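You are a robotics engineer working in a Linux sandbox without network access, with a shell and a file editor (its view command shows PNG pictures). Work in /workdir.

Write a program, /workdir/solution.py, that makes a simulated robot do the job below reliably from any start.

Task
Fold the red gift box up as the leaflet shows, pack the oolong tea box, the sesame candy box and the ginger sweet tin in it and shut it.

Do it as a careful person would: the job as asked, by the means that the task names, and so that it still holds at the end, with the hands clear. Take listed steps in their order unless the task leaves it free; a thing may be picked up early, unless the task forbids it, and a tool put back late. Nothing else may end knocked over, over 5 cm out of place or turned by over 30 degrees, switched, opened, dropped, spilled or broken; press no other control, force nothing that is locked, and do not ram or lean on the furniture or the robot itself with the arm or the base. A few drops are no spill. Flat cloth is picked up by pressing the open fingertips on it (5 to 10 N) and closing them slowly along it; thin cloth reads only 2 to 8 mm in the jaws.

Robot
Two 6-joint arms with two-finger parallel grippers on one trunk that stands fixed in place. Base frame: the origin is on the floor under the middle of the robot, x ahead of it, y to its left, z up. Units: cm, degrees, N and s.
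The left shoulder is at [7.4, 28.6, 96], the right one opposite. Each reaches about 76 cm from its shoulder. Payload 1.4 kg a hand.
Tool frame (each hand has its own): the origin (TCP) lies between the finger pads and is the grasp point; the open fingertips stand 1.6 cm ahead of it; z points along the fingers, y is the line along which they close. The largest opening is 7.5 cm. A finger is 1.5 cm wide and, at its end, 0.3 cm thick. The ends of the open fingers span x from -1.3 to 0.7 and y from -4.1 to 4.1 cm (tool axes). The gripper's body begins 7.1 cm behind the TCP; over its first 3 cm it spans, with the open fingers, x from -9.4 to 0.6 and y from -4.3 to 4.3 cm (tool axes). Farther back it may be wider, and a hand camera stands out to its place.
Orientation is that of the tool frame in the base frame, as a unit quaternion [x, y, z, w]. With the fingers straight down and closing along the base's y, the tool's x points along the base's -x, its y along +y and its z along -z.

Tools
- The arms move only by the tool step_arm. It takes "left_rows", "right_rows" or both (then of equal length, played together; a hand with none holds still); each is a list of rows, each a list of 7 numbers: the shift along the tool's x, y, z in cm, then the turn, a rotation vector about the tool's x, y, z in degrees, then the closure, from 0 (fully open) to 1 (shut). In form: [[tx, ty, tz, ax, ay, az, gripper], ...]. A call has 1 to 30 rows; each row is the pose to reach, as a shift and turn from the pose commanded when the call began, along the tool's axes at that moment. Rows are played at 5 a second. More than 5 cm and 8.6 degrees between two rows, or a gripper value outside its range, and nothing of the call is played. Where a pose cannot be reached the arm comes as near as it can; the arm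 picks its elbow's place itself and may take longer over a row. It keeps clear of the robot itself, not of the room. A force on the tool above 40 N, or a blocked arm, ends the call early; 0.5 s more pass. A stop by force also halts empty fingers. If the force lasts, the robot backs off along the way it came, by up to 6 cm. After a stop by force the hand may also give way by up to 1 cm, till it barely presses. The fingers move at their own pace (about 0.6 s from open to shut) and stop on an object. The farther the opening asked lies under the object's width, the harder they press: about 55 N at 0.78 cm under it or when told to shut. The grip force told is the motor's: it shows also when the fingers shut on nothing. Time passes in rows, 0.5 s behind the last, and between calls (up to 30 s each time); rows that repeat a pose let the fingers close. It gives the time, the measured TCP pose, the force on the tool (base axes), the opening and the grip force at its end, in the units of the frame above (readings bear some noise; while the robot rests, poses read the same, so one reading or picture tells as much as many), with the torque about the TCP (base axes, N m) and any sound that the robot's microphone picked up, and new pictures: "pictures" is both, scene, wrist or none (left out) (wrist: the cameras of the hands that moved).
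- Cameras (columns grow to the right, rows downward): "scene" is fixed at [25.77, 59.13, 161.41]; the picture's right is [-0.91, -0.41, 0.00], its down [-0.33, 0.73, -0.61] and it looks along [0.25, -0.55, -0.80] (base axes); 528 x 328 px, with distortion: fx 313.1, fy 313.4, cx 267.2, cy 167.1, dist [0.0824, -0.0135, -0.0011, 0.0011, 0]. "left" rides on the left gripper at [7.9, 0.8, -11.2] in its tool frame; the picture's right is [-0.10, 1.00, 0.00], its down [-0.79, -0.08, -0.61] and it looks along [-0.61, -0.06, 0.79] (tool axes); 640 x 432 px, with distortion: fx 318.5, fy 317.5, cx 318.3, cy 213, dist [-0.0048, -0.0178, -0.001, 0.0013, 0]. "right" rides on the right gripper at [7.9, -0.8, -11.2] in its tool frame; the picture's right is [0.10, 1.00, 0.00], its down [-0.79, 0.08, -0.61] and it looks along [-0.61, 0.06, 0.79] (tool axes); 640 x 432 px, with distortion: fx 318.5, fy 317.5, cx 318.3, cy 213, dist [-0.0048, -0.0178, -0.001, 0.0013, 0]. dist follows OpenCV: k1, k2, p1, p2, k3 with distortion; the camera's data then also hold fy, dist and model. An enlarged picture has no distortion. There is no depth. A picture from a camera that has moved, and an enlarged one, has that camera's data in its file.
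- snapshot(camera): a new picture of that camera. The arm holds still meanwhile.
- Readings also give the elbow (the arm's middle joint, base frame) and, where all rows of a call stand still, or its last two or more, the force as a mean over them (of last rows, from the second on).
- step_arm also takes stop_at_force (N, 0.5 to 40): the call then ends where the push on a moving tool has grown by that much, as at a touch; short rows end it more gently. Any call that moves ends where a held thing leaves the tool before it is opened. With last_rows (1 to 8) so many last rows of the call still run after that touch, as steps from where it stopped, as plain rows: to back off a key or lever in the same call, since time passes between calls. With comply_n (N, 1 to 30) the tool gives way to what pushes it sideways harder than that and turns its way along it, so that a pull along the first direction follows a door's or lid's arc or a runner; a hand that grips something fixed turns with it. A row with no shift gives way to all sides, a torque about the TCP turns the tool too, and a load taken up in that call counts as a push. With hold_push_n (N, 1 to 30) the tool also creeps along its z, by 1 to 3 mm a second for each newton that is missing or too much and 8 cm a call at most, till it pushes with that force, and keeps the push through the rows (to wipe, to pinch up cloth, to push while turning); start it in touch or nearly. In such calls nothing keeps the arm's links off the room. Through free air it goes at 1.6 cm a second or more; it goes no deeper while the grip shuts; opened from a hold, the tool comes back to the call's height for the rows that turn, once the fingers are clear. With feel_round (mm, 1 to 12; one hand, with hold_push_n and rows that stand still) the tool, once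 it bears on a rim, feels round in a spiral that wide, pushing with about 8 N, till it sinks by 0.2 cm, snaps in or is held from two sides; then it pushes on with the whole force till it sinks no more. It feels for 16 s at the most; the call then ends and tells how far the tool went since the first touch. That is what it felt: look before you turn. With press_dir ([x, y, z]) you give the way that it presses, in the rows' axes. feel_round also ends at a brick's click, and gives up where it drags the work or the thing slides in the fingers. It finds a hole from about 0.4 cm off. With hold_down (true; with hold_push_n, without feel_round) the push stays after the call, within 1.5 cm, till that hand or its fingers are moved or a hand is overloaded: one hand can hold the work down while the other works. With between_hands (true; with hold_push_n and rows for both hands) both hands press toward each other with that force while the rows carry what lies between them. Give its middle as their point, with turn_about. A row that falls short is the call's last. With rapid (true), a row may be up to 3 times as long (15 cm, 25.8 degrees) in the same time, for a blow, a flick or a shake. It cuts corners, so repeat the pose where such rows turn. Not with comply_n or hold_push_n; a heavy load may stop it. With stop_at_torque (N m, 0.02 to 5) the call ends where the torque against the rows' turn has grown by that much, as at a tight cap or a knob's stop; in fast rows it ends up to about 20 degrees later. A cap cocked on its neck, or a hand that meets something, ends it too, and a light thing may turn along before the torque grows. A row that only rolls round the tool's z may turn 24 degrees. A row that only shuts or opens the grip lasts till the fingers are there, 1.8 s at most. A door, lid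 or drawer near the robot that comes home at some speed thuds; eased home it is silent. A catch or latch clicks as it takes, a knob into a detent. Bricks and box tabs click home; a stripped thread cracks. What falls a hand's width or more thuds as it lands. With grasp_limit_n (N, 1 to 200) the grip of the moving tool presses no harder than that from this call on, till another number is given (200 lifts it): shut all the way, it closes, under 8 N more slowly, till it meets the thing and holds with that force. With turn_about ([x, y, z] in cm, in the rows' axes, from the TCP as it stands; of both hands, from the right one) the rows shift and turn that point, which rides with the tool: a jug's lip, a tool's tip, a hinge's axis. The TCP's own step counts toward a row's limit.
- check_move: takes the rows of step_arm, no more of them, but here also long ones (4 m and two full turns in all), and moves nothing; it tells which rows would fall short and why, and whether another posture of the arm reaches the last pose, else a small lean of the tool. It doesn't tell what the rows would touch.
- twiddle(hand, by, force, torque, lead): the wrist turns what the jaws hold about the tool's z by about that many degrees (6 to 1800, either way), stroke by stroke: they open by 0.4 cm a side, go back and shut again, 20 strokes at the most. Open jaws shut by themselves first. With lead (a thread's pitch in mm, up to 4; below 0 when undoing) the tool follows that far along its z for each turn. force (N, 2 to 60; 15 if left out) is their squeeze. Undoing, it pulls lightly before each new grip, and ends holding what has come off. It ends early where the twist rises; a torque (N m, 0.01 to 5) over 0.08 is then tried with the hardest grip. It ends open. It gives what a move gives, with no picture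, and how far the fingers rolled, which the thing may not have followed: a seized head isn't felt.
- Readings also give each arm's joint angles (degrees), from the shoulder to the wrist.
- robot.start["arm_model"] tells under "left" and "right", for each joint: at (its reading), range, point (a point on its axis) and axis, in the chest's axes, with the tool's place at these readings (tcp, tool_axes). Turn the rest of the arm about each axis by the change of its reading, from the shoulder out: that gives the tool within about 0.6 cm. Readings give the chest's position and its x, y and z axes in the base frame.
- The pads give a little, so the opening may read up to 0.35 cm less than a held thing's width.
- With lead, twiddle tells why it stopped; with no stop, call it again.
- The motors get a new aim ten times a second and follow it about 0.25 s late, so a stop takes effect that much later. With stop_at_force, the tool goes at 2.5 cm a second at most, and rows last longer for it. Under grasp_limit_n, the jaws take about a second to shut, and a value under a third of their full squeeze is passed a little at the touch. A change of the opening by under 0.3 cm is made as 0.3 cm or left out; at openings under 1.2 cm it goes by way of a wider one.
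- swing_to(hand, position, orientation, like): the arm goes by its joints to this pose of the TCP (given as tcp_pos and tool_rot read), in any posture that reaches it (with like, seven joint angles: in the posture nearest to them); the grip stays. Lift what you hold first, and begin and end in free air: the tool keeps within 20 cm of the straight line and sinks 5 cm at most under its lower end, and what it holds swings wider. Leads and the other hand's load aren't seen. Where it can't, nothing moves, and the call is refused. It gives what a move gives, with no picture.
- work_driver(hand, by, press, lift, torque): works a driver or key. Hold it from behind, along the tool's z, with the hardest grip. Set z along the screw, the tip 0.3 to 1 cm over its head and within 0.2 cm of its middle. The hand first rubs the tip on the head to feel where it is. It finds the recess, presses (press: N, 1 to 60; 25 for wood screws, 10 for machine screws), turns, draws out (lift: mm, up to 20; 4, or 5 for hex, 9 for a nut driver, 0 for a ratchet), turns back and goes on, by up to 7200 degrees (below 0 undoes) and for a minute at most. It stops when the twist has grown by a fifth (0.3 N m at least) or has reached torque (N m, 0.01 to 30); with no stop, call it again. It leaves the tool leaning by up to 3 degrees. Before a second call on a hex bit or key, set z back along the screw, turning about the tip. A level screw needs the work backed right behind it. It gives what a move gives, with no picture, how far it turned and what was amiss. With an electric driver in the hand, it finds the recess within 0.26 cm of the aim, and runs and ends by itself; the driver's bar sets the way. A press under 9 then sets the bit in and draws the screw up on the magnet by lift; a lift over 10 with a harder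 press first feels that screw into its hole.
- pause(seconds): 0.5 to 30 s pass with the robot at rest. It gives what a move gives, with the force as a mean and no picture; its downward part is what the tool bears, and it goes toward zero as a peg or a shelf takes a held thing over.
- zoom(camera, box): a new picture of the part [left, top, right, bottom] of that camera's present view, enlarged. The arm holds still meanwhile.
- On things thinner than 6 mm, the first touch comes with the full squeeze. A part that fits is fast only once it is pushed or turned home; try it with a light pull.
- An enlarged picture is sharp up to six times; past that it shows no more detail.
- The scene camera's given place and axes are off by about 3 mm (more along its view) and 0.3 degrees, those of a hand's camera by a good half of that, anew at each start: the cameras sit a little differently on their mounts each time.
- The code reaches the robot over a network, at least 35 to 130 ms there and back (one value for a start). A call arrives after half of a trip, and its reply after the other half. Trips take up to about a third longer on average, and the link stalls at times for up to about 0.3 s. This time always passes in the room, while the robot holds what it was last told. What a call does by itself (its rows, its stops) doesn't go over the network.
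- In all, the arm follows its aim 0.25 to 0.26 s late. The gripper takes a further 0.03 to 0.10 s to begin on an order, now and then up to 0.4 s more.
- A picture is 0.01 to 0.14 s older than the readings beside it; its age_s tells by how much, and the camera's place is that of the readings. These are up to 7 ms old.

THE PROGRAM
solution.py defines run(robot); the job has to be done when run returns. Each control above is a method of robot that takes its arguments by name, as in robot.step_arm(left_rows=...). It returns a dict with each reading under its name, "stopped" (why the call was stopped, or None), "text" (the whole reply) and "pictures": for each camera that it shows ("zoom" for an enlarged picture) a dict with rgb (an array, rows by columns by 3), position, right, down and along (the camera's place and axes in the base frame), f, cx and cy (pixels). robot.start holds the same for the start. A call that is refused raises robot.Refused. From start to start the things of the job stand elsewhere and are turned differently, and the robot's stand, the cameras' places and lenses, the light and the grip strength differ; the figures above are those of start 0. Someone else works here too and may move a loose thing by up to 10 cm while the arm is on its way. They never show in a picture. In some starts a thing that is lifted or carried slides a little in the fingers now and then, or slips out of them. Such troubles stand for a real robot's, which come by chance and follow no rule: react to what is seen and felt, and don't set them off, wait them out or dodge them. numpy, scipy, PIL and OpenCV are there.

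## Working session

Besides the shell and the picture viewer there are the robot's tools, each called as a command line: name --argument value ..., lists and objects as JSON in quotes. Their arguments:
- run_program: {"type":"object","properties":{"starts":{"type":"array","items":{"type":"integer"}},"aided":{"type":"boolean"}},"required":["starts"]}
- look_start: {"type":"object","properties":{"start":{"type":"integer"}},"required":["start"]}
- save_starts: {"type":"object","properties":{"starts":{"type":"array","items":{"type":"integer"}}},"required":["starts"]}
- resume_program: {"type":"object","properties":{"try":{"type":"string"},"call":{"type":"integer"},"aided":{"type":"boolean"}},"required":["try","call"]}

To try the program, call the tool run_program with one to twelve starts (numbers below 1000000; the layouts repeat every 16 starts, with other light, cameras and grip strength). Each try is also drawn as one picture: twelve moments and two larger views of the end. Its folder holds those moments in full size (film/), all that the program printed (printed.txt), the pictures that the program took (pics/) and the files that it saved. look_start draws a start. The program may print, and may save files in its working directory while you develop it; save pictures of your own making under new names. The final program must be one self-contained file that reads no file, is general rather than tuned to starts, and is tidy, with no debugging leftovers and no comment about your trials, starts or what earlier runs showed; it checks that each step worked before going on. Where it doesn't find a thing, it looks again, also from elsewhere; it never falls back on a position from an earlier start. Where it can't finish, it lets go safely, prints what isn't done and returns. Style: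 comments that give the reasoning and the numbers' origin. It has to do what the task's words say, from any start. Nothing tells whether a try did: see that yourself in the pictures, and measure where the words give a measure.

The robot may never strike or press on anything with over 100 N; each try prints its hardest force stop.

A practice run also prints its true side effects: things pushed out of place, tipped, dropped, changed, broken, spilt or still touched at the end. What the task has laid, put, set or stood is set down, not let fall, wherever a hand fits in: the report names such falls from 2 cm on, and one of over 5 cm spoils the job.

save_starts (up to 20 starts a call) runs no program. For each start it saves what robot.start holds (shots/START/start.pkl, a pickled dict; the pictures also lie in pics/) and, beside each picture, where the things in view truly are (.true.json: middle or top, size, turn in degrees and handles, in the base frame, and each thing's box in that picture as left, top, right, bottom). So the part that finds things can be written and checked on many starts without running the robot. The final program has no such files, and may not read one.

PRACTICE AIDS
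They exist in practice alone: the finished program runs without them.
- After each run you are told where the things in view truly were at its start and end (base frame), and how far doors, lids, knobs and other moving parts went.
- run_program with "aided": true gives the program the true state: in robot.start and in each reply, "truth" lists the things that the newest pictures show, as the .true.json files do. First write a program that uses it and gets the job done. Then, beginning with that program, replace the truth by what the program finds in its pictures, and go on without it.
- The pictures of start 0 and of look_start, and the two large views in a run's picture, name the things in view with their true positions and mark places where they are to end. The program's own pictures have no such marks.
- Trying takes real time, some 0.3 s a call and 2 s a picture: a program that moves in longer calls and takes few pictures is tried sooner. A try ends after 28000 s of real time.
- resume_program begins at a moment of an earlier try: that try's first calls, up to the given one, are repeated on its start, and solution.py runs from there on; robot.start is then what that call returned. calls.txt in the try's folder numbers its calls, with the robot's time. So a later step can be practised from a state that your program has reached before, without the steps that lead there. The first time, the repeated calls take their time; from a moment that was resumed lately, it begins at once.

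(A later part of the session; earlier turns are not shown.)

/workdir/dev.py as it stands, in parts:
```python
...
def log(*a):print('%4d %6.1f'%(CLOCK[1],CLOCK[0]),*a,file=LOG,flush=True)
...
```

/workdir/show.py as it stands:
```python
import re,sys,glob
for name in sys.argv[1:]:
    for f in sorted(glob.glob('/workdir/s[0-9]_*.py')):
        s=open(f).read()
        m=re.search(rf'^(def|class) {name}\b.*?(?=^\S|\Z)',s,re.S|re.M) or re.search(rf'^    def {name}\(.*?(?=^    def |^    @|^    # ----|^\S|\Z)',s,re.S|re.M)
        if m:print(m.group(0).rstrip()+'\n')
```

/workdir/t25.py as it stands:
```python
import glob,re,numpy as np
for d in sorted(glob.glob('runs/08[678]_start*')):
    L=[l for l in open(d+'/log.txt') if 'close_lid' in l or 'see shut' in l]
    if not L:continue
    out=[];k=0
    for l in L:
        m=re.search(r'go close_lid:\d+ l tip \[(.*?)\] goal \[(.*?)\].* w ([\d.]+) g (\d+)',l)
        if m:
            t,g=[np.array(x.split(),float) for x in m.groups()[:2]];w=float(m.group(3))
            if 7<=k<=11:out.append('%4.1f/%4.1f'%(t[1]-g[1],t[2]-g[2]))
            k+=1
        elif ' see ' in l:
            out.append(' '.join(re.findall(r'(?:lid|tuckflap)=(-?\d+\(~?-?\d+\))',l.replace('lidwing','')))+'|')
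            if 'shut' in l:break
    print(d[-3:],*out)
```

View /workdir/runs/089_start125/film.png

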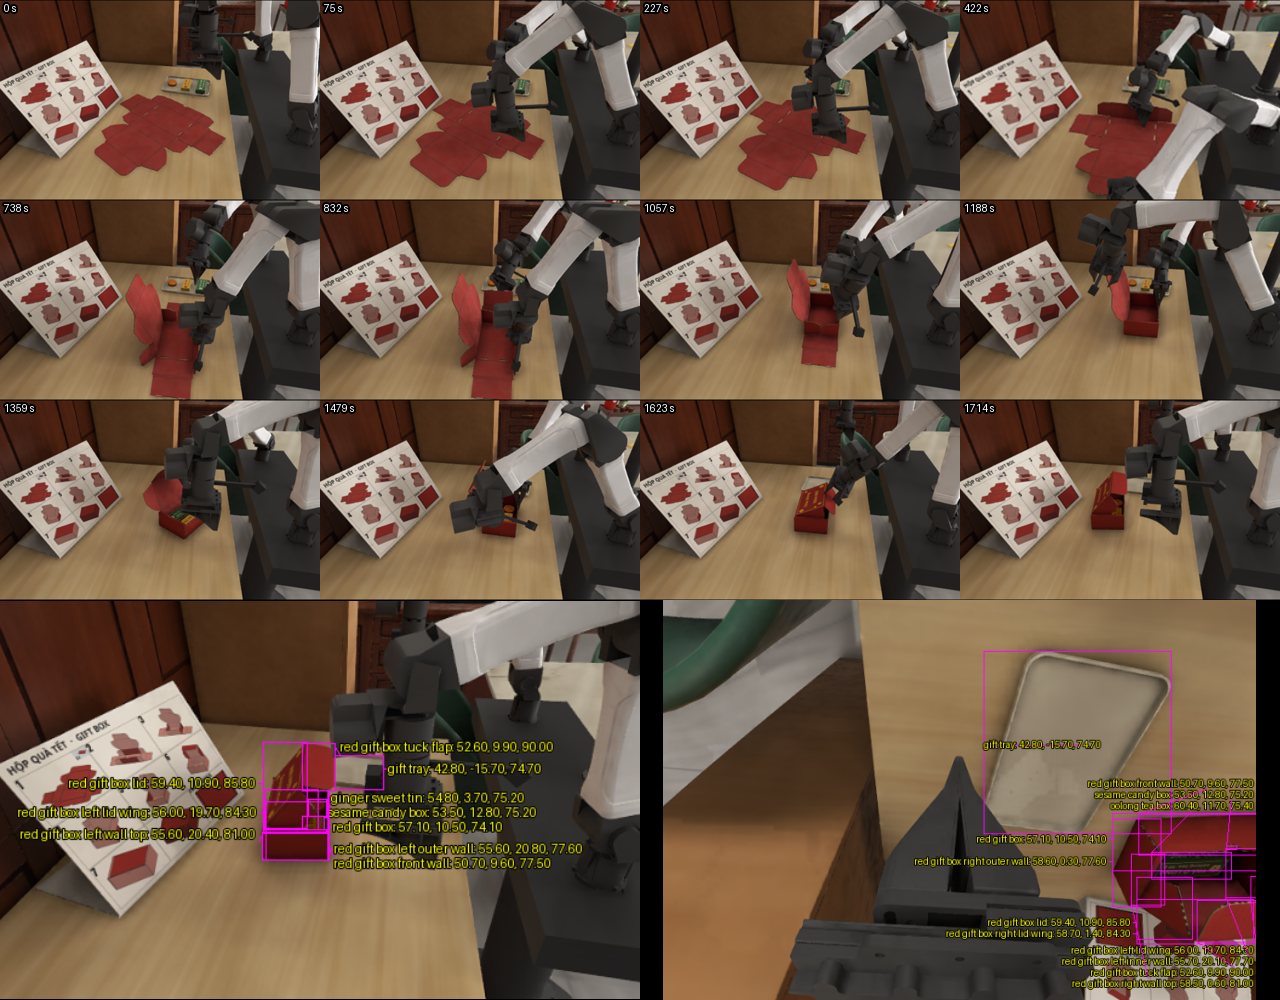

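```bash
cd /workdir && python3 show.py bend_lid_back set_backstop fold_wing hold let_go; sed -i "s/08\[678\]/08[9]/" t25.py; python3 t25.py; grep -h "see close_lid\|see shut" runs/089_start1*/log.txt | cut -c1-110 | head -60
```

```text
def bend_lid_back(b, push):
    """Lifting has left the lid bent forward, where its wings would bar the side walls' way. While
    the wall is still held down, the right hand raises the lid to 120 and so bends it back. With
    no backstop, the wall has to be pressed so steeply that the box stays put by friction."""
    b.move('left', Goal(*b.pose('left'), 1, b.box.R @ (0, -.15 * push, -.85 * push)), speed=1)
    way = [b.at((LINE, y, z), BACKSTOP) for y, z in ((-9.5, 1.5), (-10.5, 5), (-8.5, 8.5), (-4.5, 11))]
    b.relax('right')
    b.track('right', *way, speed=1.5)
    b.wait(8)
    b.relax('right')
    b.move('right', way[-2], b.at((LINE, -16, 7), BACKSTOP), speed=2)

def set_backstop(b):
    """The right fingertip on the table before the front wall keeps the box from sliding."""
    b.approach('right', lambda: b.at((LINE, -10, 3), BACKSTOP, 1))
    b.track('right', b.at((LINE, -7.9, 1.5), BACKSTOP), b.at((LINE, -6.9, .6), BACKSTOP), speed=1.5)
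    b.move('right', b.at((LINE, -6.7, 0), BACKSTOP, force=(0, 3, -14)), speed=1)

def fold_wing(b, hand):
    lid = None      # as it rests before the push

    def entry(angle):
        nonlocal lid
        lid = b.angle('lid')
        return [wing(angle - 10, radius=8.5), wing(angle - 14, radius=7), wing(angle - 20)]

    def wing(angle, *how, **more):
        return on_wing(b, hand, angle, *how, lid=lid, **more)

    keys = [(hand, wing(a, radius=r)) for a, r in ((-10, 8.5), (60, 4), (150, 4))]
    keys += [(h, Grip.pose(b.box, h, True)) for h in END]
    hold(b, OTHER[hand], b.best_place((42.5, 12, -91), keys), wide=True)
    fold_flap(b, hand, hand + ' lid wing', wing, entry, {'lid': 9})
    b.park(hand)

def hold(b, hand, place=None, angle=90.5, wide=False):
    """Have the box held down by this hand, at the given place or where it is."""
    if b.grip and (b.grip.hand, b.grip.wide) != (hand, wide):
        let_go(b)
    for _ in range(4):
        b.grip = b.grip or Grip(b, hand, wide)
        if b.grip.holds():
            far = place is not None and np.abs((place - b.box.place) / (1, 1, 3)).max() > 1
            if far:
                b.grip.carry(place)
            b.grip.press(angle)
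            b.see(moved=3 if far else 1)
            if b.grip.holds():
                return
        let_go(b)
        b.see(hand, guess={'front wall': (88, 8)}, moved=5)
    raise Stuck('the front wall slips out of the fingers')

def let_go(b):
    if b.grip:
        grip, b.grip = b.grip, None
        grip.release()
        b.park(grip.hand)

116 -22(-20) 56(55)|  0.8/ 0.1  0.3/-0.1  0.9/ 0.1  0.3/ 0.3 -1.3/-0.5 59(58) 112(112)| 80(92) 94(88)|
117 -22(-20) 55(54)|  1.0/ 0.4  0.4/-0.1  0.8/ 0.2 -0.4/ 0.1 -0.7/-0.8 58(56) 105(120)| 86(92) 89(88)|
118 -23(-22) 55(53)|  0.8/ 0.3  0.4/-0.1  1.2/ 0.1 -0.3/ 0.2 -1.1/-0.2 58(56) 101(116)| 87(92) 90(88)|
119 -24(-21) 54(54)|  0.8/ 0.3  0.5/ 0.0  1.1/ 0.3  0.3/ 0.3 -1.5/-0.3 63(57) 101(117)| 87(92) 86(88)|
120 -23(-21) 58(57)|  0.7/ 0.0  0.5/-0.1  1.1/ 0.1  0.6/ 0.4 -0.7/ 0.1 56(53) 114(118)| 87(92) 88(88)|
121 -22(-20) 56(55)|  1.0/ 0.2  0.5/-0.1  1.0/ 0.2 -0.1/ 0.2 -0.9/-0.2 62(57) 98(108)| 91(91) 86(88)|
122 -21(-20) 55(54)|  0.8/ 0.3  0.4/ 0.0  0.9/ 0.2 -0.1/ 0.2 -1.3/-0.2 62(54) 103(124)| 85(92) 95(88)|
123 -23(-22) 58(56)|  0.8/ 0.1  0.3/-0.2  0.9/ 0.0  0.7/ 0.3 -0.9/-0.1 59(56) 114(116)| 87(92) 91(88)|
124 -22(-21) 46(46)|  0.9/ 0.5  0.2/ 0.1  0.9/ 0.2 -0.8/-0.1 -0.6/-1.0 60(58) 113(113)| 85(92) 89(88)|
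125 -25(-23) 55(57)|  0.7/ 0.3  0.5/ 0.1  1.3/ 0.3  0.5/ 0.5 -1.4/ 0.0 65(64) 76(76)| 35(34) 63(63)|
126 -24(-22) 58(56)|  1.0/ 0.3  0.5/ 0.0  1.2/ 0.2  0.1/ 0.1 -0.8/-1.2 59(57) 115(117)| 87(92) 89(88)|
127 -19(-18) 52(51)|  0.7/ 0.1  0.4/-0.2  0.8/ 0.0 -0.1/ 0.0 -0.8/-0.6 63(58) 98(110)| 79(91) 94(88)|
 879 1376.7 see close_lid:2236 [ 41.5  11.1 -91.5] err [-0.  -0.   0.4] lid=-22(-20) tuckflap=56(55) hits [164
 902 1398.2 see close_lid:2252 [ 41.5  11.1 -91.6] err [-0.1 -0.   0.4] lid=59(58) tuckflap=112(112) hits [68,
 916 1441.2 see shut:2286 [ 41.8  11.2 -91.3] err [ 0.  -0.   0.6] lid=80(92) tuckflap=94(88) hits [80, 28]
 893 1400.3 see close_lid:2236 [ 41.6  11.1 -91.9] err [-0.  -0.1  0.1] lid=-22(-20) tuckflap=55(54) Lwalltop=
 916 1423.2 see close_lid:2252 [ 41.   11.1 -92.1] err [-0.1 -0.  -0.1] lid=58(56) tuckflap=105(120) Lwalltop=
 930 1466.4 see shut:2286 [ 40.9  11.1 -92. ] err [-0.1 -0.  -0.1] lid=86(92) tuckflap=89(88) Lwalltop=89(81) 
 869 1385.3 see close_lid:2236 [ 40.4  11.2 -91.7] err [0.  0.  0.6] lid=-23(-22) tuckflap=55(53) Rwalltop=89(
 892 1407.0 see close_lid:2252 [ 40.   11.1 -92.2] err [-0.1  0.   0.1] lid=58(56) tuckflap=101(116) Rwalltop=
 905 1450.0 see shut:2286 [ 39.   11.3 -89.9] err [0.  0.  0.5] lid=87(92) tuckflap=90(88) Rwalltop=89(83) Rin
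 965 1469.4 see close_lid:2236 [ 41.4  11.8 -91.2] err [ 0.  -0.3 -0.1] lid=-24(-21) tuckflap=54(54) Lwalltop=
 988 1490.2 see close_lid:2252 [ 41.1  12.  -90.8] err [-0.  -0.1  0.3] lid=63(57) tuckflap=101(117) Lwalltop=
1001 1532.7 see shut:2286 [ 41.1  12.  -90.8] err [-0.1 -0.2  0.3] lid=87(92) tuckflap=86(88) Lwalltop=89(83) 
 909 1372.1 see close_lid:2236 [ 41.3  11.  -91.5] err [-0.   0.3 -0.2] lid=-23(-21) tuckflap=58(57) Lwalltop=
 932 1393.3 see close_lid:2252 [ 41.6  11.  -91.5] err [ 0.   0.2 -0.2] lid=56(53) tuckflap=114(118) Lwalltop=
 946 1437.2 see shut:2286 [ 40.6  11.3 -92.2] err [-0.   0.2  0.1] lid=87(92) tuckflap=88(88) Lwalltop=89(85) 
 860 1319.0 see close_lid:2236 [ 41.8  11.5 -90.9] err [ 0.2 -0.2  0.2] lid=-22(-20) tuckflap=56(55) Rwalltop=
 883 1338.9 see close_lid:2252 [ 41.8  11.6 -91.1] err [ 0.1 -0.1 -0. ] lid=62(57) tuckflap=98(108) Rwalltop=9
 896 1381.6 see shut:2286 [ 42.1  11.8 -91.6] err [-0.   0.   0.5] lid=91(91) tuckflap=86(88) Rwalltop=90(80) 
 974 1488.4 see close_lid:2236 [ 41.5  11.1 -91.5] err [0.1 0.  0.7] lid=-21(-20) tuckflap=55(54) Lwalltop=89(
 997 1509.1 see close_lid:2252 [ 40.7  11.2 -90.7] err [ 0.  -0.   0.5] lid=62(54) tuckflap=103(124) Lwalltop=
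1011 1552.8 see shut:2286 [ 40.6  11.3 -90.7] err [-0.  -0.   0.6] lid=85(92) tuckflap=95(88) Lwalltop=89(81) 
1012 1564.8 see close_lid:2236 [ 39.4  11.1 -91.5] err [ 0.  -0.1  0.8] lid=-23(-22) tuckflap=58(56) Lwalltop=
1035 1587.3 see close_lid:2252 [ 39.1  11.1 -91.8] err [-0.1 -0.1  0.5] lid=59(56) tuckflap=114(116) Lwalltop=
1049 1630.8 see shut:2286 [ 38.5  11.3 -90.8] err [-0.  -0.1  0.5] lid=87(92) tuckflap=91(88) Lwalltop=89(79) 
 927 1462.8 see close_lid:2236 [ 40.7  10.9 -91.9] err [ 0.  -0.1  0. ] lid=-22(-21) tuckflap=46(46) Rwalltop=
 950 1484.6 see close_lid:2252 [ 40.6  11.  -92.3] err [-0.   0.  -0.4] lid=60(58) tuckflap=113(113) Rwalltop=
 964 1527.3 see shut:2286 [ 40.3  11.  -92.1] err [ 0.   0.  -0.2] lid=85(92) tuckflap=89(88) Rwalltop=89(82) 
1109 1576.9 see close_lid:2236 [ 41.2  11.  -91.4] err [ 0.1 -0.3  0.6] lid=-25(-23) tuckflap=55(57) Lwalltop=
1132 1597.9 see close_lid:2252 [ 43.8  10.8 -91.4] err [-0.  -0.2 -0.3] lid=65(64) tuckflap=76(76) Lwalltop=89
1138 1604.4 see shut:2286 [ 43.9  10.7 -90.1] err [ 0.2 -0.2  1. ] lid=35(34) tuckflap=63(63) Lwalltop=89(79) 
1141 1608.6 see close_lid:2236 [ 43.9  10.7 -90.6] err [ 0.1 -0.2  0.5] lid=35(34) tuckflap=63(63) Lwalltop=89
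1159 1623.1 see close_lid:2252 [ 46.6  10.7 -89. ] err [ 0.  -0.1  0.1] lid=64(62) tuckflap=75(75) Lwalltop=89
1165 1629.7 see shut:2286 [ 47.4  10.3 -86.1] err [ 0.1 -0.2 -0. ] lid=36(35) tuckflap=64(63) Lwalltop=89(79) 
1168 1634.4 see close_lid:2236 [ 47.4  10.3 -86.6] err [ 0.  -0.1 -0.6] lid=36(35) tuckflap=64(63) Lwalltop=89
1185 1649.0 see close_lid:2252 [ 50.4  10.6 -88.3] err [ 0.1 -0.1 -0.3] lid=65(63) tuckflap=69(69) Lwalltop=89
1187 1649.0 see close_lid:2252 [ 50.4  10.6 -88.3] err [ 0.1 -0.1 -0.3] lid=65(63) tuckflap=69(69) Lwalltop=89
1193 1656.2 see shut:2286 [ 50.6  10.4 -87.6] err [-0.  -0.2  0.5] lid=38(36) tuckflap=63(63) Lwalltop=89(79) 
1196 1661.0 see close_lid:2236 [ 50.6  10.4 -87.9] err [-0.1 -0.1  0.2] lid=37(36) tuckflap=64(63) Lwalltop=89
1212 1675.2 see close_lid:2252 [ 53.4  10.7 -88. ] err [ 0.  -0.1  0.1] lid=65(64) tuckflap=71(71) Lwalltop=89
1218 1681.8 see shut:2286 [ 54.1  10.4 -85.3] err [ 0.  -0.1 -0.2] lid=38(37) tuckflap=63(63) Lwalltop=89(79) 
1221 1687.4 see close_lid:2236 [ 54.   10.5 -85.7] err [-0.1 -0.1 -0.6] lid=38(37) tuckflap=64(63) Lwalltop=89
1237 1701.5 see close_lid:2252 [ 54.   10.2 -82.6] err [-2.6 -0.5  0.5] lid=59(64) tuckflap=101(73) Lwalltop=8
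1243 1708.1 see shut:2286 [ 57.4  10.4 -80.6] err [ 0.2 -0.1  1.5] lid=40(38) tuckflap=63(63) Lwalltop=89(79) 
1245 1708.1 see shut:2286 [ 57.3  10.4 -80.6] err [ 0.2 -0.   1.4] lid=40(38) tuckflap=63(63) Lwalltop=89(79) 
1093 1624.5 see close_lid:2236 [ 42.   11.9 -91.2] err [-0.   0.  -0.2] lid=-24(-22) tuckflap=58(56) hits [148
1116 1647.3 see close_lid:2252 [ 41.7  12.  -91.5] err [-0.1  0.1 -0.4] lid=59(57) tuckflap=115(117) hits [60,
1129 1690.4 see shut:2286 [ 41.8  12.  -91.3] err [-0.1  0.1 -0.2] lid=87(92) tuckflap=89(88) hits [62, 25]
 911 1441.5 see close_lid:2236 [ 39.5  11.2 -91.3] err [-0.  -0.1 -0.1] lid=-19(-18) tuckflap=52(51) hits [145
 934 1461.9 see close_lid:2252 [ 39.4  11.3 -91.6] err [-0.1 -0.  -0.4] lid=63(58) tuckflap=98(110) hits [71, 
 948 1505.0 see shut:2286 [ 39.7  11.3 -91.7] err [-0.  -0.1  0.5] lid=79(91) tuckflap=94(88) hits [86, 22]
```

```bash
cd /workdir; cat s7_run.py
```

```text
# -------------------------------------------------------------------------------------- the job

def job():
    """The leaflet's order: long walls, then ears and side wall at each end, then the lid."""
    things = items()
    return [('lay the blank out', lay_out),
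            ('raise the front wall', front_wall),
            ('raise the back wall', back_wall),
            *[(f'{what} on the {hand}', step, hand) for hand in ('right', 'left')
              for what, step in (('fold the ears in', end_ears), ('lock the side wall', end_wall))],
            ("fold the lid's tuck flap", fold_tuck),
            ('set the box ready for packing', make_ready),
            *[(f'pack the {item.name}', pack, item) for item in things],
            ("set the things clear of the lid's wings", check_packing, things),
            *[(f"fold the lid's {hand} wing", fold_wing, hand) for hand in END],
            ('shut the lid', shut)]


def hands_off(b):
    """Let go of the box and take both hands away."""
    b.grip = None
    for hand in END:
        if b.pose(hand)[0][2] < TABLE + 20:
            with contextlib.suppress(Bumped):
                b.back_off(hand)
    b.park(*END)


def carry_out(b, step, *arguments):
    """Each step goes by what it sees of the box, so after a stop it can simply be begun again."""
    for _ in range(2):
        try:
            return step(b, *arguments)
        except (Bumped, b.robot.Refused):
            hands_off(b)
            if b.box:
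                b.see(*END, moved=3)
    step(b, *arguments)


def run(robot):
    b, steps = Bot(robot), job()
    try:
        while steps:
            carry_out(b, *steps[0][1:])
            steps.pop(0)
        print('The box is folded, packed and shut.')
    except (Stuck, Bumped, robot.Refused) as trouble:
        reason = trouble if isinstance(trouble, Stuck) else 'an arm is stopped again and again'
        print(f'Giving up: {reason}. Not done: ' + '; '.join(step[0] for step in steps) + '.')
        try:
            hands_off(b)
        except (Bumped, robot.Refused):
            print('The hands could not be drawn back all the way.')
```

```bash
cd /workdir && cat > t26.py <<'EOF'
import glob,re,sys,numpy as np
for d in sorted(glob.glob('runs/%s_start*'%sys.argv[1])):
    L=[l for l in open(d+'/log.txt') if 'close_lid' in l or 'see shut' in l]
    out=[];k=0
    for l in L:
        m=re.search(r'go close_lid:\d+ l tip \[(.*?)\] goal \[(.*?)\] F \[(.*?)\].* w ([\d.]+) g (\d+)',l)
        if m:
            t,g,F=[np.array(x.split(),float) for x in m.groups()[:3]]
            if 9<=k<=19:out.append('%4.1f/%4.1f/%d/%s'%(t[1]-g[1],t[2]-g[2],F[2],m.group(5)))
            k+=1
        elif k>12:
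            out.append(re.search(r'tuckflap=\S+',l).group(0)[9:]);break
    print(d[-3:],*out)
EOF
python3 t26.py 089; python3 show.py fold_tuck; sed -n '/^class Grip/,/^def hold/p' s5_fold.py
```

```text
116  0.9/ 0.1/4/0  0.3/ 0.3/6/0 -1.3/-0.5/2/0 -0.9/-0.4/3/0  0.0/-0.1/4/1  0.0/-0.2/4/2 -0.1/-0.2/3/2  0.1/ 0.0/2/1  0.1/ 0.2/2/2  0.0/ 0.2/3/3  0.0/ 0.2/4/3 112(112)
117  0.8/ 0.2/5/0 -0.4/ 0.1/5/0 -0.7/-0.8/1/1 -0.4/-0.8/2/1  0.4/-0.2/3/2  0.3/-0.2/4/3  0.0/-0.2/3/3 -0.3/-0.1/1/3 -0.3/ 0.0/3/2 -0.2/ 0.0/3/3 -0.2/ 0.1/4/3 105(120)
118  1.2/ 0.1/5/0 -0.3/ 0.2/4/0 -1.1/-0.2/4/1 -1.1/-0.2/5/1 -0.5/-0.1/7/1 -0.4/-0.8/3/1  0.1/-0.3/4/1  0.5/ 0.0/2/1  0.4/ 0.1/2/2  0.2/ 0.2/2/2  0.1/ 0.2/3/3 101(116)
119  1.1/ 0.3/6/0  0.3/ 0.3/6/0 -1.5/-0.3/4/1 -1.3/-0.3/5/1 -1.0/-0.3/5/1 -0.4/-0.4/4/1  0.4/-0.3/3/0  0.6/-0.1/2/1  0.5/ 0.1/1/2  0.5/ 0.2/2/3  0.3/ 0.3/2/4 101(117)
120  1.1/ 0.1/4/0  0.6/ 0.4/4/0 -0.7/ 0.1/6/0 -1.1/-0.4/3/1 -0.5/-0.2/3/1 -0.6/-0.3/4/0 -0.3/-0.2/4/0 -0.1/ 0.0/2/0 -0.1/ 0.0/4/1  0.0/ 0.0/4/1 -0.1/ 0.1/3/1 114(118)
121  1.0/ 0.2/5/0 -0.1/ 0.2/2/0 -0.9/-0.2/3/0 -0.8/-0.2/3/1 -0.4/-0.1/6/2 -0.4/-0.4/3/0 -0.1/-0.1/3/1  0.2/ 0.0/3/1  0.1/ 0.1/3/1  0.1/ 0.2/4/3 -0.1/ 0.1/3/3 98(108)
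122  0.9/ 0.2/5/0 -0.1/ 0.2/8/0 -1.3/-0.2/4/1 -0.9/-0.7/3/1 -0.1/-0.4/3/1  0.0/-0.5/3/1  0.3/-0.2/2/2  0.4/ 0.0/1/2  0.0/ 0.3/1/2  0.0/ 0.4/2/3 -0.1/ 0.2/4/3 103(124)
123  0.9/ 0.0/4/0  0.7/ 0.3/6/0 -0.9/-0.1/5/1 -0.8/-0.3/3/1  0.0/-0.1/2/1 -0.1/-0.3/3/2 -0.1/-0.3/1/2  0.0/-0.3/2/3 -0.1/ 0.0/2/2 -0.1/ 0.1/1/2 -0.2/ 0.1/3/3 114(116)
124  0.9/ 0.2/4/0 -0.8/-0.1/7/0 -0.6/-1.0/2/1  0.0/-0.6/0/2  0.5/-0.1/2/1 -0.3/-0.2/2/2 -0.4/-0.2/3/3 -0.1/-0.1/2/2 -0.1/ 0.1/3/2 -0.1/ 0.1/4/3 -0.2/ 0.0/3/2 113(113)
125  1.3/ 0.3/7/0  0.5/ 0.5/6/0 -1.4/ 0.0/5/0 -1.9/-0.3/7/1 -1.4/-0.2/8/2 -1.3/-0.3/8/2  0.0/-0.4/5/1  0.7/-0.1/3/0  0.6/ 0.1/3/0  0.3/ 0.1/1/0  0.0/ 0.1/2/0 76(76)
126  1.2/ 0.2/5/0  0.1/ 0.1/4/0 -0.8/-1.2/1/1 -0.1/-0.6/3/1  0.2/-0.1/4/2 -0.4/-0.2/2/2 -0.4/-0.2/0/2 -0.3/ 0.1/2/2 -0.3/ 0.1/3/2 -0.3/ 0.1/3/2 -0.3/ 0.1/3/3 115(117)
127  0.8/ 0.0/3/0 -0.1/ 0.0/4/0 -0.8/-0.6/2/0 -0.6/-0.4/3/1  0.4/ 0.1/2/1  0.1/ 0.0/3/2 -0.1/-0.1/3/2  0.0/-0.1/5/3 -0.1/-0.1/3/3 -0.3/ 0.0/1/3 -0.2/-0.1/3/3 98(110)
def fold_tuck(b):
    """Fold the tuck flap while bending the lid back, which opens the box for packing. The flap is
    left springy (about 58): its push on the front wall is what will keep the lid shut."""
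    hold(b, 'right', wide=True)
    for _ in range(4):
        attempt(b, 'left', twist_tuck)
        if b.angle('tuck flap') > 45 and b.angle('lid') < -4:
            b.park('left')
            return
    raise Stuck('the tuck flap does not stay folded')

class Grip:
    """One hand's pinch on the front wall, by which the box is carried and held down."""

    def __init__(self, b, hand, wide):
        self.b, self.hand, self.wide = b, hand, wide
        b.approach(hand, lambda: Grip.pose(b.box, hand, wide, min(90, b.angle('front wall')), 12, .4), 'front wall')
        self.box, self.angle = b.box.copy(), min(90, b.angle('front wall'))
        b.move(hand, self.at(self.angle, 9, .4), self.at(self.angle, closure=.4), speed=2)
        b.move(hand, self.at(self.angle), self.at(self.angle), grasp_limit_n=45)

    @staticmethod
    def pose(box, hand, wide, angle=90, radius=4.8, closure=1, press=0, lift=0):
        """The hand leans toward its own end of the box; `wide` leaves the room over the box free."""
        s = END[hand]
        x, lean = (4.5, 47) if wide else (6.5, 34) if hand == 'left' else (5.5, 25)
        R = box.R @ rot_x(90 - angle) @ rot_y(s * lean) @ aimed(0, 0, 90 - 90 * s)
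        place = vec(s * x, -DEPTH - radius * cos(angle), HALF_CARD + lift + radius * sin(angle))
        return Goal(box.origin + box.R @ place, R, closure, vec(0, 0, -press) if press else None)

    def at(self, *how, **more):
        return Grip.pose(self.box, self.hand, self.wide, *how, **more)

    def holds(self):
        """Card between the pads reads 0.2 cm, and the box has to be where the hand took it."""
        slip = (self.b.box.place - self.box.place) / (2, 2, 7)
        return .08 < self.b.width(self.hand) < .8 and np.abs(slip).max() < 1

    def carry(self, goal):
        b, arm = self.b, self.b.arm[self.hand]

        def holder_gap(place):
            pose = Grip.pose(Box(place), self.hand, self.wide, self.angle)
            q, miss = arm.solve(pose.p, pose.R)
            return min(arm.slack(q) / 3 - 2 * miss, trunk_gap(arm.spheres(q, 1)) + 1.5)

        slip, goals = self.box.place - b.box.place, []
        for place in way_to(b, goal, holder_gap):
            start = self.box.place
            for self.box.place in np.linspace(start, place + slip, int(np.abs((place - start) / (2, 2, 5)).max()) + 2)[1:]:
                goals.append(self.at(self.angle, lift=.15))
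        b.relax(self.hand)
        b.move(self.hand, *goals, speed=1.5, turn=4)
        short = (goals[-1].p - b.pose(self.hand)[0])[:2]
        if np.linalg.norm(short) > 2.5:     # more than the arm's usual lag: it has not got there
            self.box.place[:2] -= short
        b.box.place = self.box.place - slip

    def press(self, angle, force=13):
        """Hold the box down, with the front wall at this angle."""
        self.b.move(self.hand, self.at(angle, press=force), speed=1)
        self.angle = self.b.box.angles['front wall'] = angle

    def stand(self):
        """Bring the front wall exactly upright."""
        self.b.track(self.hand, self.at(max(self.angle, 86), press=5), self.at(90, press=5), speed=1)
        self.press(90, 14)

    def release(self):
        b, hand = self.b, self.hand
        b.track(hand, self.at(max(self.angle, 86), press=5), self.at(89, press=5), speed=1)
        b.relax(hand)
        b.move(hand, self.at(89))
        b.move(hand, self.at(89, closure=.4), self.at(89, closure=.4))
        b.move(hand, self.at(87, 12, .4), speed=2)


def let_go(b):
    if b.grip:
        grip, b.grip = b.grip, None
        grip.release()
        b.park(grip.hand)


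def hold(b, hand, place=None, angle=90.5, wide=False):
```

```bash
cd /workdir && cat t14.py; sed -n 200,265p s4_bot.py; sed -n 330,362p s4_bot.py; grep -n "def .*gap\|def frames\|def spheres" s*.py | grep -v solution
```

```text
from lib import *
import pickle,glob,sys
np.set_printoptions(precision=1,suppress=True,linewidth=200)
def load(d,s):
    st,M,box,g,goal,tr,ck=pickle.load(open(d+f'/step{s}.pkl','rb'))
    b=Bot.__new__(Bot);b.__dict__.update(st);b.arm={h:Arm(M['arm_model'][h],np.array(M['chest position']),h) for h in END}
    b.offsets={h:Offsets(b.arm[h]) for h in END}
    for h in END:
        for x in st['seen'][h]:b.offsets[h].add(*x)
    b.box=box and Box(*box);b.goal={};b.grip=None
    b.now={}
    for h in END:
        p,R=b.command[h];q=b.arm[h].solve(p,R)[0]
        b.now.update({h+'_tcp_pos':list(p),h+'_tool_rot':list(Rotation.from_matrix(R).as_quat()),h+'_joint angles':list(np.insert(q,2,0)),h+'_width':1})
    return b
if __name__=='__main__':
  for d in sorted(glob.glob('runs/086_start*')):
    for s,h in ((3,'right'),(5,'left')):
        try:b=load(d,s+1 if glob.glob(d+f'/step{s+1}.pkl') else s)
        except Exception as e:continue
        b.box.place=[vec(*map(float,re.search(r'\[(.*)\]',l).group(1).split())) for l in open(d+'/log.txt') if 'place end_ears' in l][(s-3)//2]
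        a=load(d,s).angle(h+' back ear')
        G=[on_ear(b,h,'back',a,back=4.5,clear=1.8),on_ear(b,h,'back',a,back=2,clear=1.8),on_ear(b,h,'back',a,clear=1.5),on_ear(b,h,'back',a,1),on_ear(b,h,'back',-10,1),on_ear(b,h,'back',20,1),on_ear(b,h,'back',60,0,7)]
        print(d[-2:],h,b.box.place,'%.0f'%a,np.array([b.arm[h].solve(*b.aim(h,g))[0][2] for g in G]),np.array([b.arm[h].solve(g.p,g.R)[0][2] for g in G[:2]]))
  print(b.arm['left'].low,b.arm['left'].high)
        self.now = self.robot.pause(seconds=seconds)

    def room(self, hand, q, closure, frames, other):
        """The least gap between an arm at joint angles q and everything else."""
        S = self.arm[hand].spheres(q, closure, self.load[hand])
        gaps = [panel_gap(frames, S), sphere_gap(S, other) - .5, trunk_gap(S) + 1.5,
                (S[:, 2] - S[:, 3]).min() - TABLE - .3, q[2] / 6 - 1.5]
        return min(gaps if self.tray is None else gaps + [tray_gap(self.tray, S), furniture_gap(self.edge, S)])

    def ends(self, hand, goal):
        """Joint angles of the present command and of the command for the goal."""
        self.relax(hand)
        arm = self.arm[hand]
        start = arm.inverse(*self.command[hand], self.joints(hand))[0]
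        return start, np.clip(arm.solve(*self.aim(hand, goal))[0], arm.low + 1, arm.high - 1)

    def route(self, hand, postures, closure):
        """Raw goals along straight lines in joint space."""
        return [Goal(*self.arm[hand].pose(q), closure, raw=True) for q in sweep(postures)]

    def travel(self, hand, goal, wanted=2.5):
        """Go to a goal through free air, on a way that keeps `wanted` cm off everything known."""
        arm, mate = self.arm[hand], OTHER[hand]
        closure = self.closure[hand] if goal.closure is None else goal.closure
        frames = self.box.frames() if self.box else {}
        commanded = self.arm[mate].inverse(*self.command[mate], self.joints(mate))[0]
        other = np.vstack([self.arm[mate].spheres(q, self.closure[mate]) for q in (self.joints(mate), commanded)])
        start, end = self.ends(hand, goal)
        offset = (self.offsets[hand].at(start) + self.offsets[hand].at(end)) / 2

        def room(q):
            return self.room(hand, q + offset, closure, frames, other)

        def shortfall(vias, give_up):
            # Close to a tight start or end no more room can be asked than there is.
            postures, worst = sweep([start, *vias, end]), 0
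            for q in postures[::5] + postures:
                need = min([wanted] + [gap - .3 + .2 * np.linalg.norm(arm.pose(q)[0] - p) for p, gap in tight])
                worst = max(worst, need - room(q))
                if worst > give_up:
                    break
            return worst

        def raised(q, up, back):
            p, R = arm.pose(q)
            return np.clip(arm.inverse(p + (0, 0, up) - back * R[:, 2], R, q, 8)[0], arm.low + 5, arm.high - 5)

        tight = [(arm.pose(q)[0], room(q)) for q in (start, end)]
        plain = [[]] + [[raised(q, up, back) for q in (start, end)]
                        for up, back in ((5, 0), (0, 5), (12, 0), (8, 6), (22, 0), (32, 0))]
        dice, least, best = np.random.default_rng(0), 99, []
        for i in range(250):
            if i < len(plain):
                vias = plain[i]
            else:
                vias = [np.clip(q + dice.normal(size=6) * dice.choice([4, 10, 20]), arm.low + 5, arm.high - 5)
                        for q in (best if i % 2 and best else plain[1 + i // 2 % 6])]
            lack = shortfall(vias, least)
            if lack < least:
                least, best = lack, vias
            if least <= 0:
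                break
        self.move(hand, *self.route(hand, [start, *best, end], goal.closure))
        self.goal[hand] = goal

    def park(self, *hands):
    def approach(self, hand, goal, *hinges):
        """Travel to goal(), a place just off the box, and look, above all at these hinges; follow
        if the box has been moved."""
        for _ in range(3):
            self.travel(hand, goal())
            self.see(hand, guess={name: (self.angle(name), 6) for name in hinges})
            if np.linalg.norm(goal().p - self.goal[hand].p) < 2:
                break

    # ---- where to work

    def best_place(self, usual, keys, least_x=0):
        """A place for the box near the usual one, on the table and clear of the tray, at which
        the key poses (hand, goal at the box's present place) are well within reach."""
        B, origin = self.box.R, self.box.origin
        keys = [(self.arm[h], B.T @ (p - origin), B.T @ R, g.closure or 0) for h, g in keys for p, R in [self.aim(h, g)]]

        def cost(place):
            box = Box(place, self.box.angles)
            corners = box.corners()
            gaps = [self.clearance(box), corners[:4, 0].min() - self.edge + 1, place[0] - least_x + 2]
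            for arm, p, R, closure in keys:
                q, miss = arm.solve(box.origin + box.R @ p, box.R @ R)
                S = arm.spheres(q, closure)
                gaps += [arm.slack(q) / 5 - 2 * miss, trunk_gap(S) + .5, tray_gap(self.tray, S) + .5]
            return (np.maximum(2 - np.array(gaps), 0) ** 2).sum() + .01 * (((place - usual) / (1, 1, 1.5)) ** 2).sum()

        return descend(cost, usual, np.diag([1, 1, 3]), (4, 2, 1))

    def clearance(self, box):
        """Room between the card and the things around it."""
        points = border_points(box.frames())[0][::4]
        S = np.c_[points, np.zeros(len(points))]
s1_geo.py:201:    def spheres(self, q, closure, load=()):
s1_geo.py:226:def sphere_gap(S, T):
s1_geo.py:231:def trunk_gap(S):
s1_geo.py:241:def furniture_gap(edge, S):
s1_geo.py:248:def tray_gap(tray, S):
s2_box.py:86:    def frames(self):
s2_box.py:104:def panel_gap(frames, S):
s5_fold.py:49:def way_to(b, goal, holder_gap=lambda place: 9):
s5_fold.py:53:    def gap(place):
s5_fold.py:240:        def holder_gap(place):
s5_fold.py:847:def on_side(b, hand, outer, bend, radius, push=0, back=0, gap=None):
s6_pack.py:131:def hand_gaps(b, goal, frames):
```

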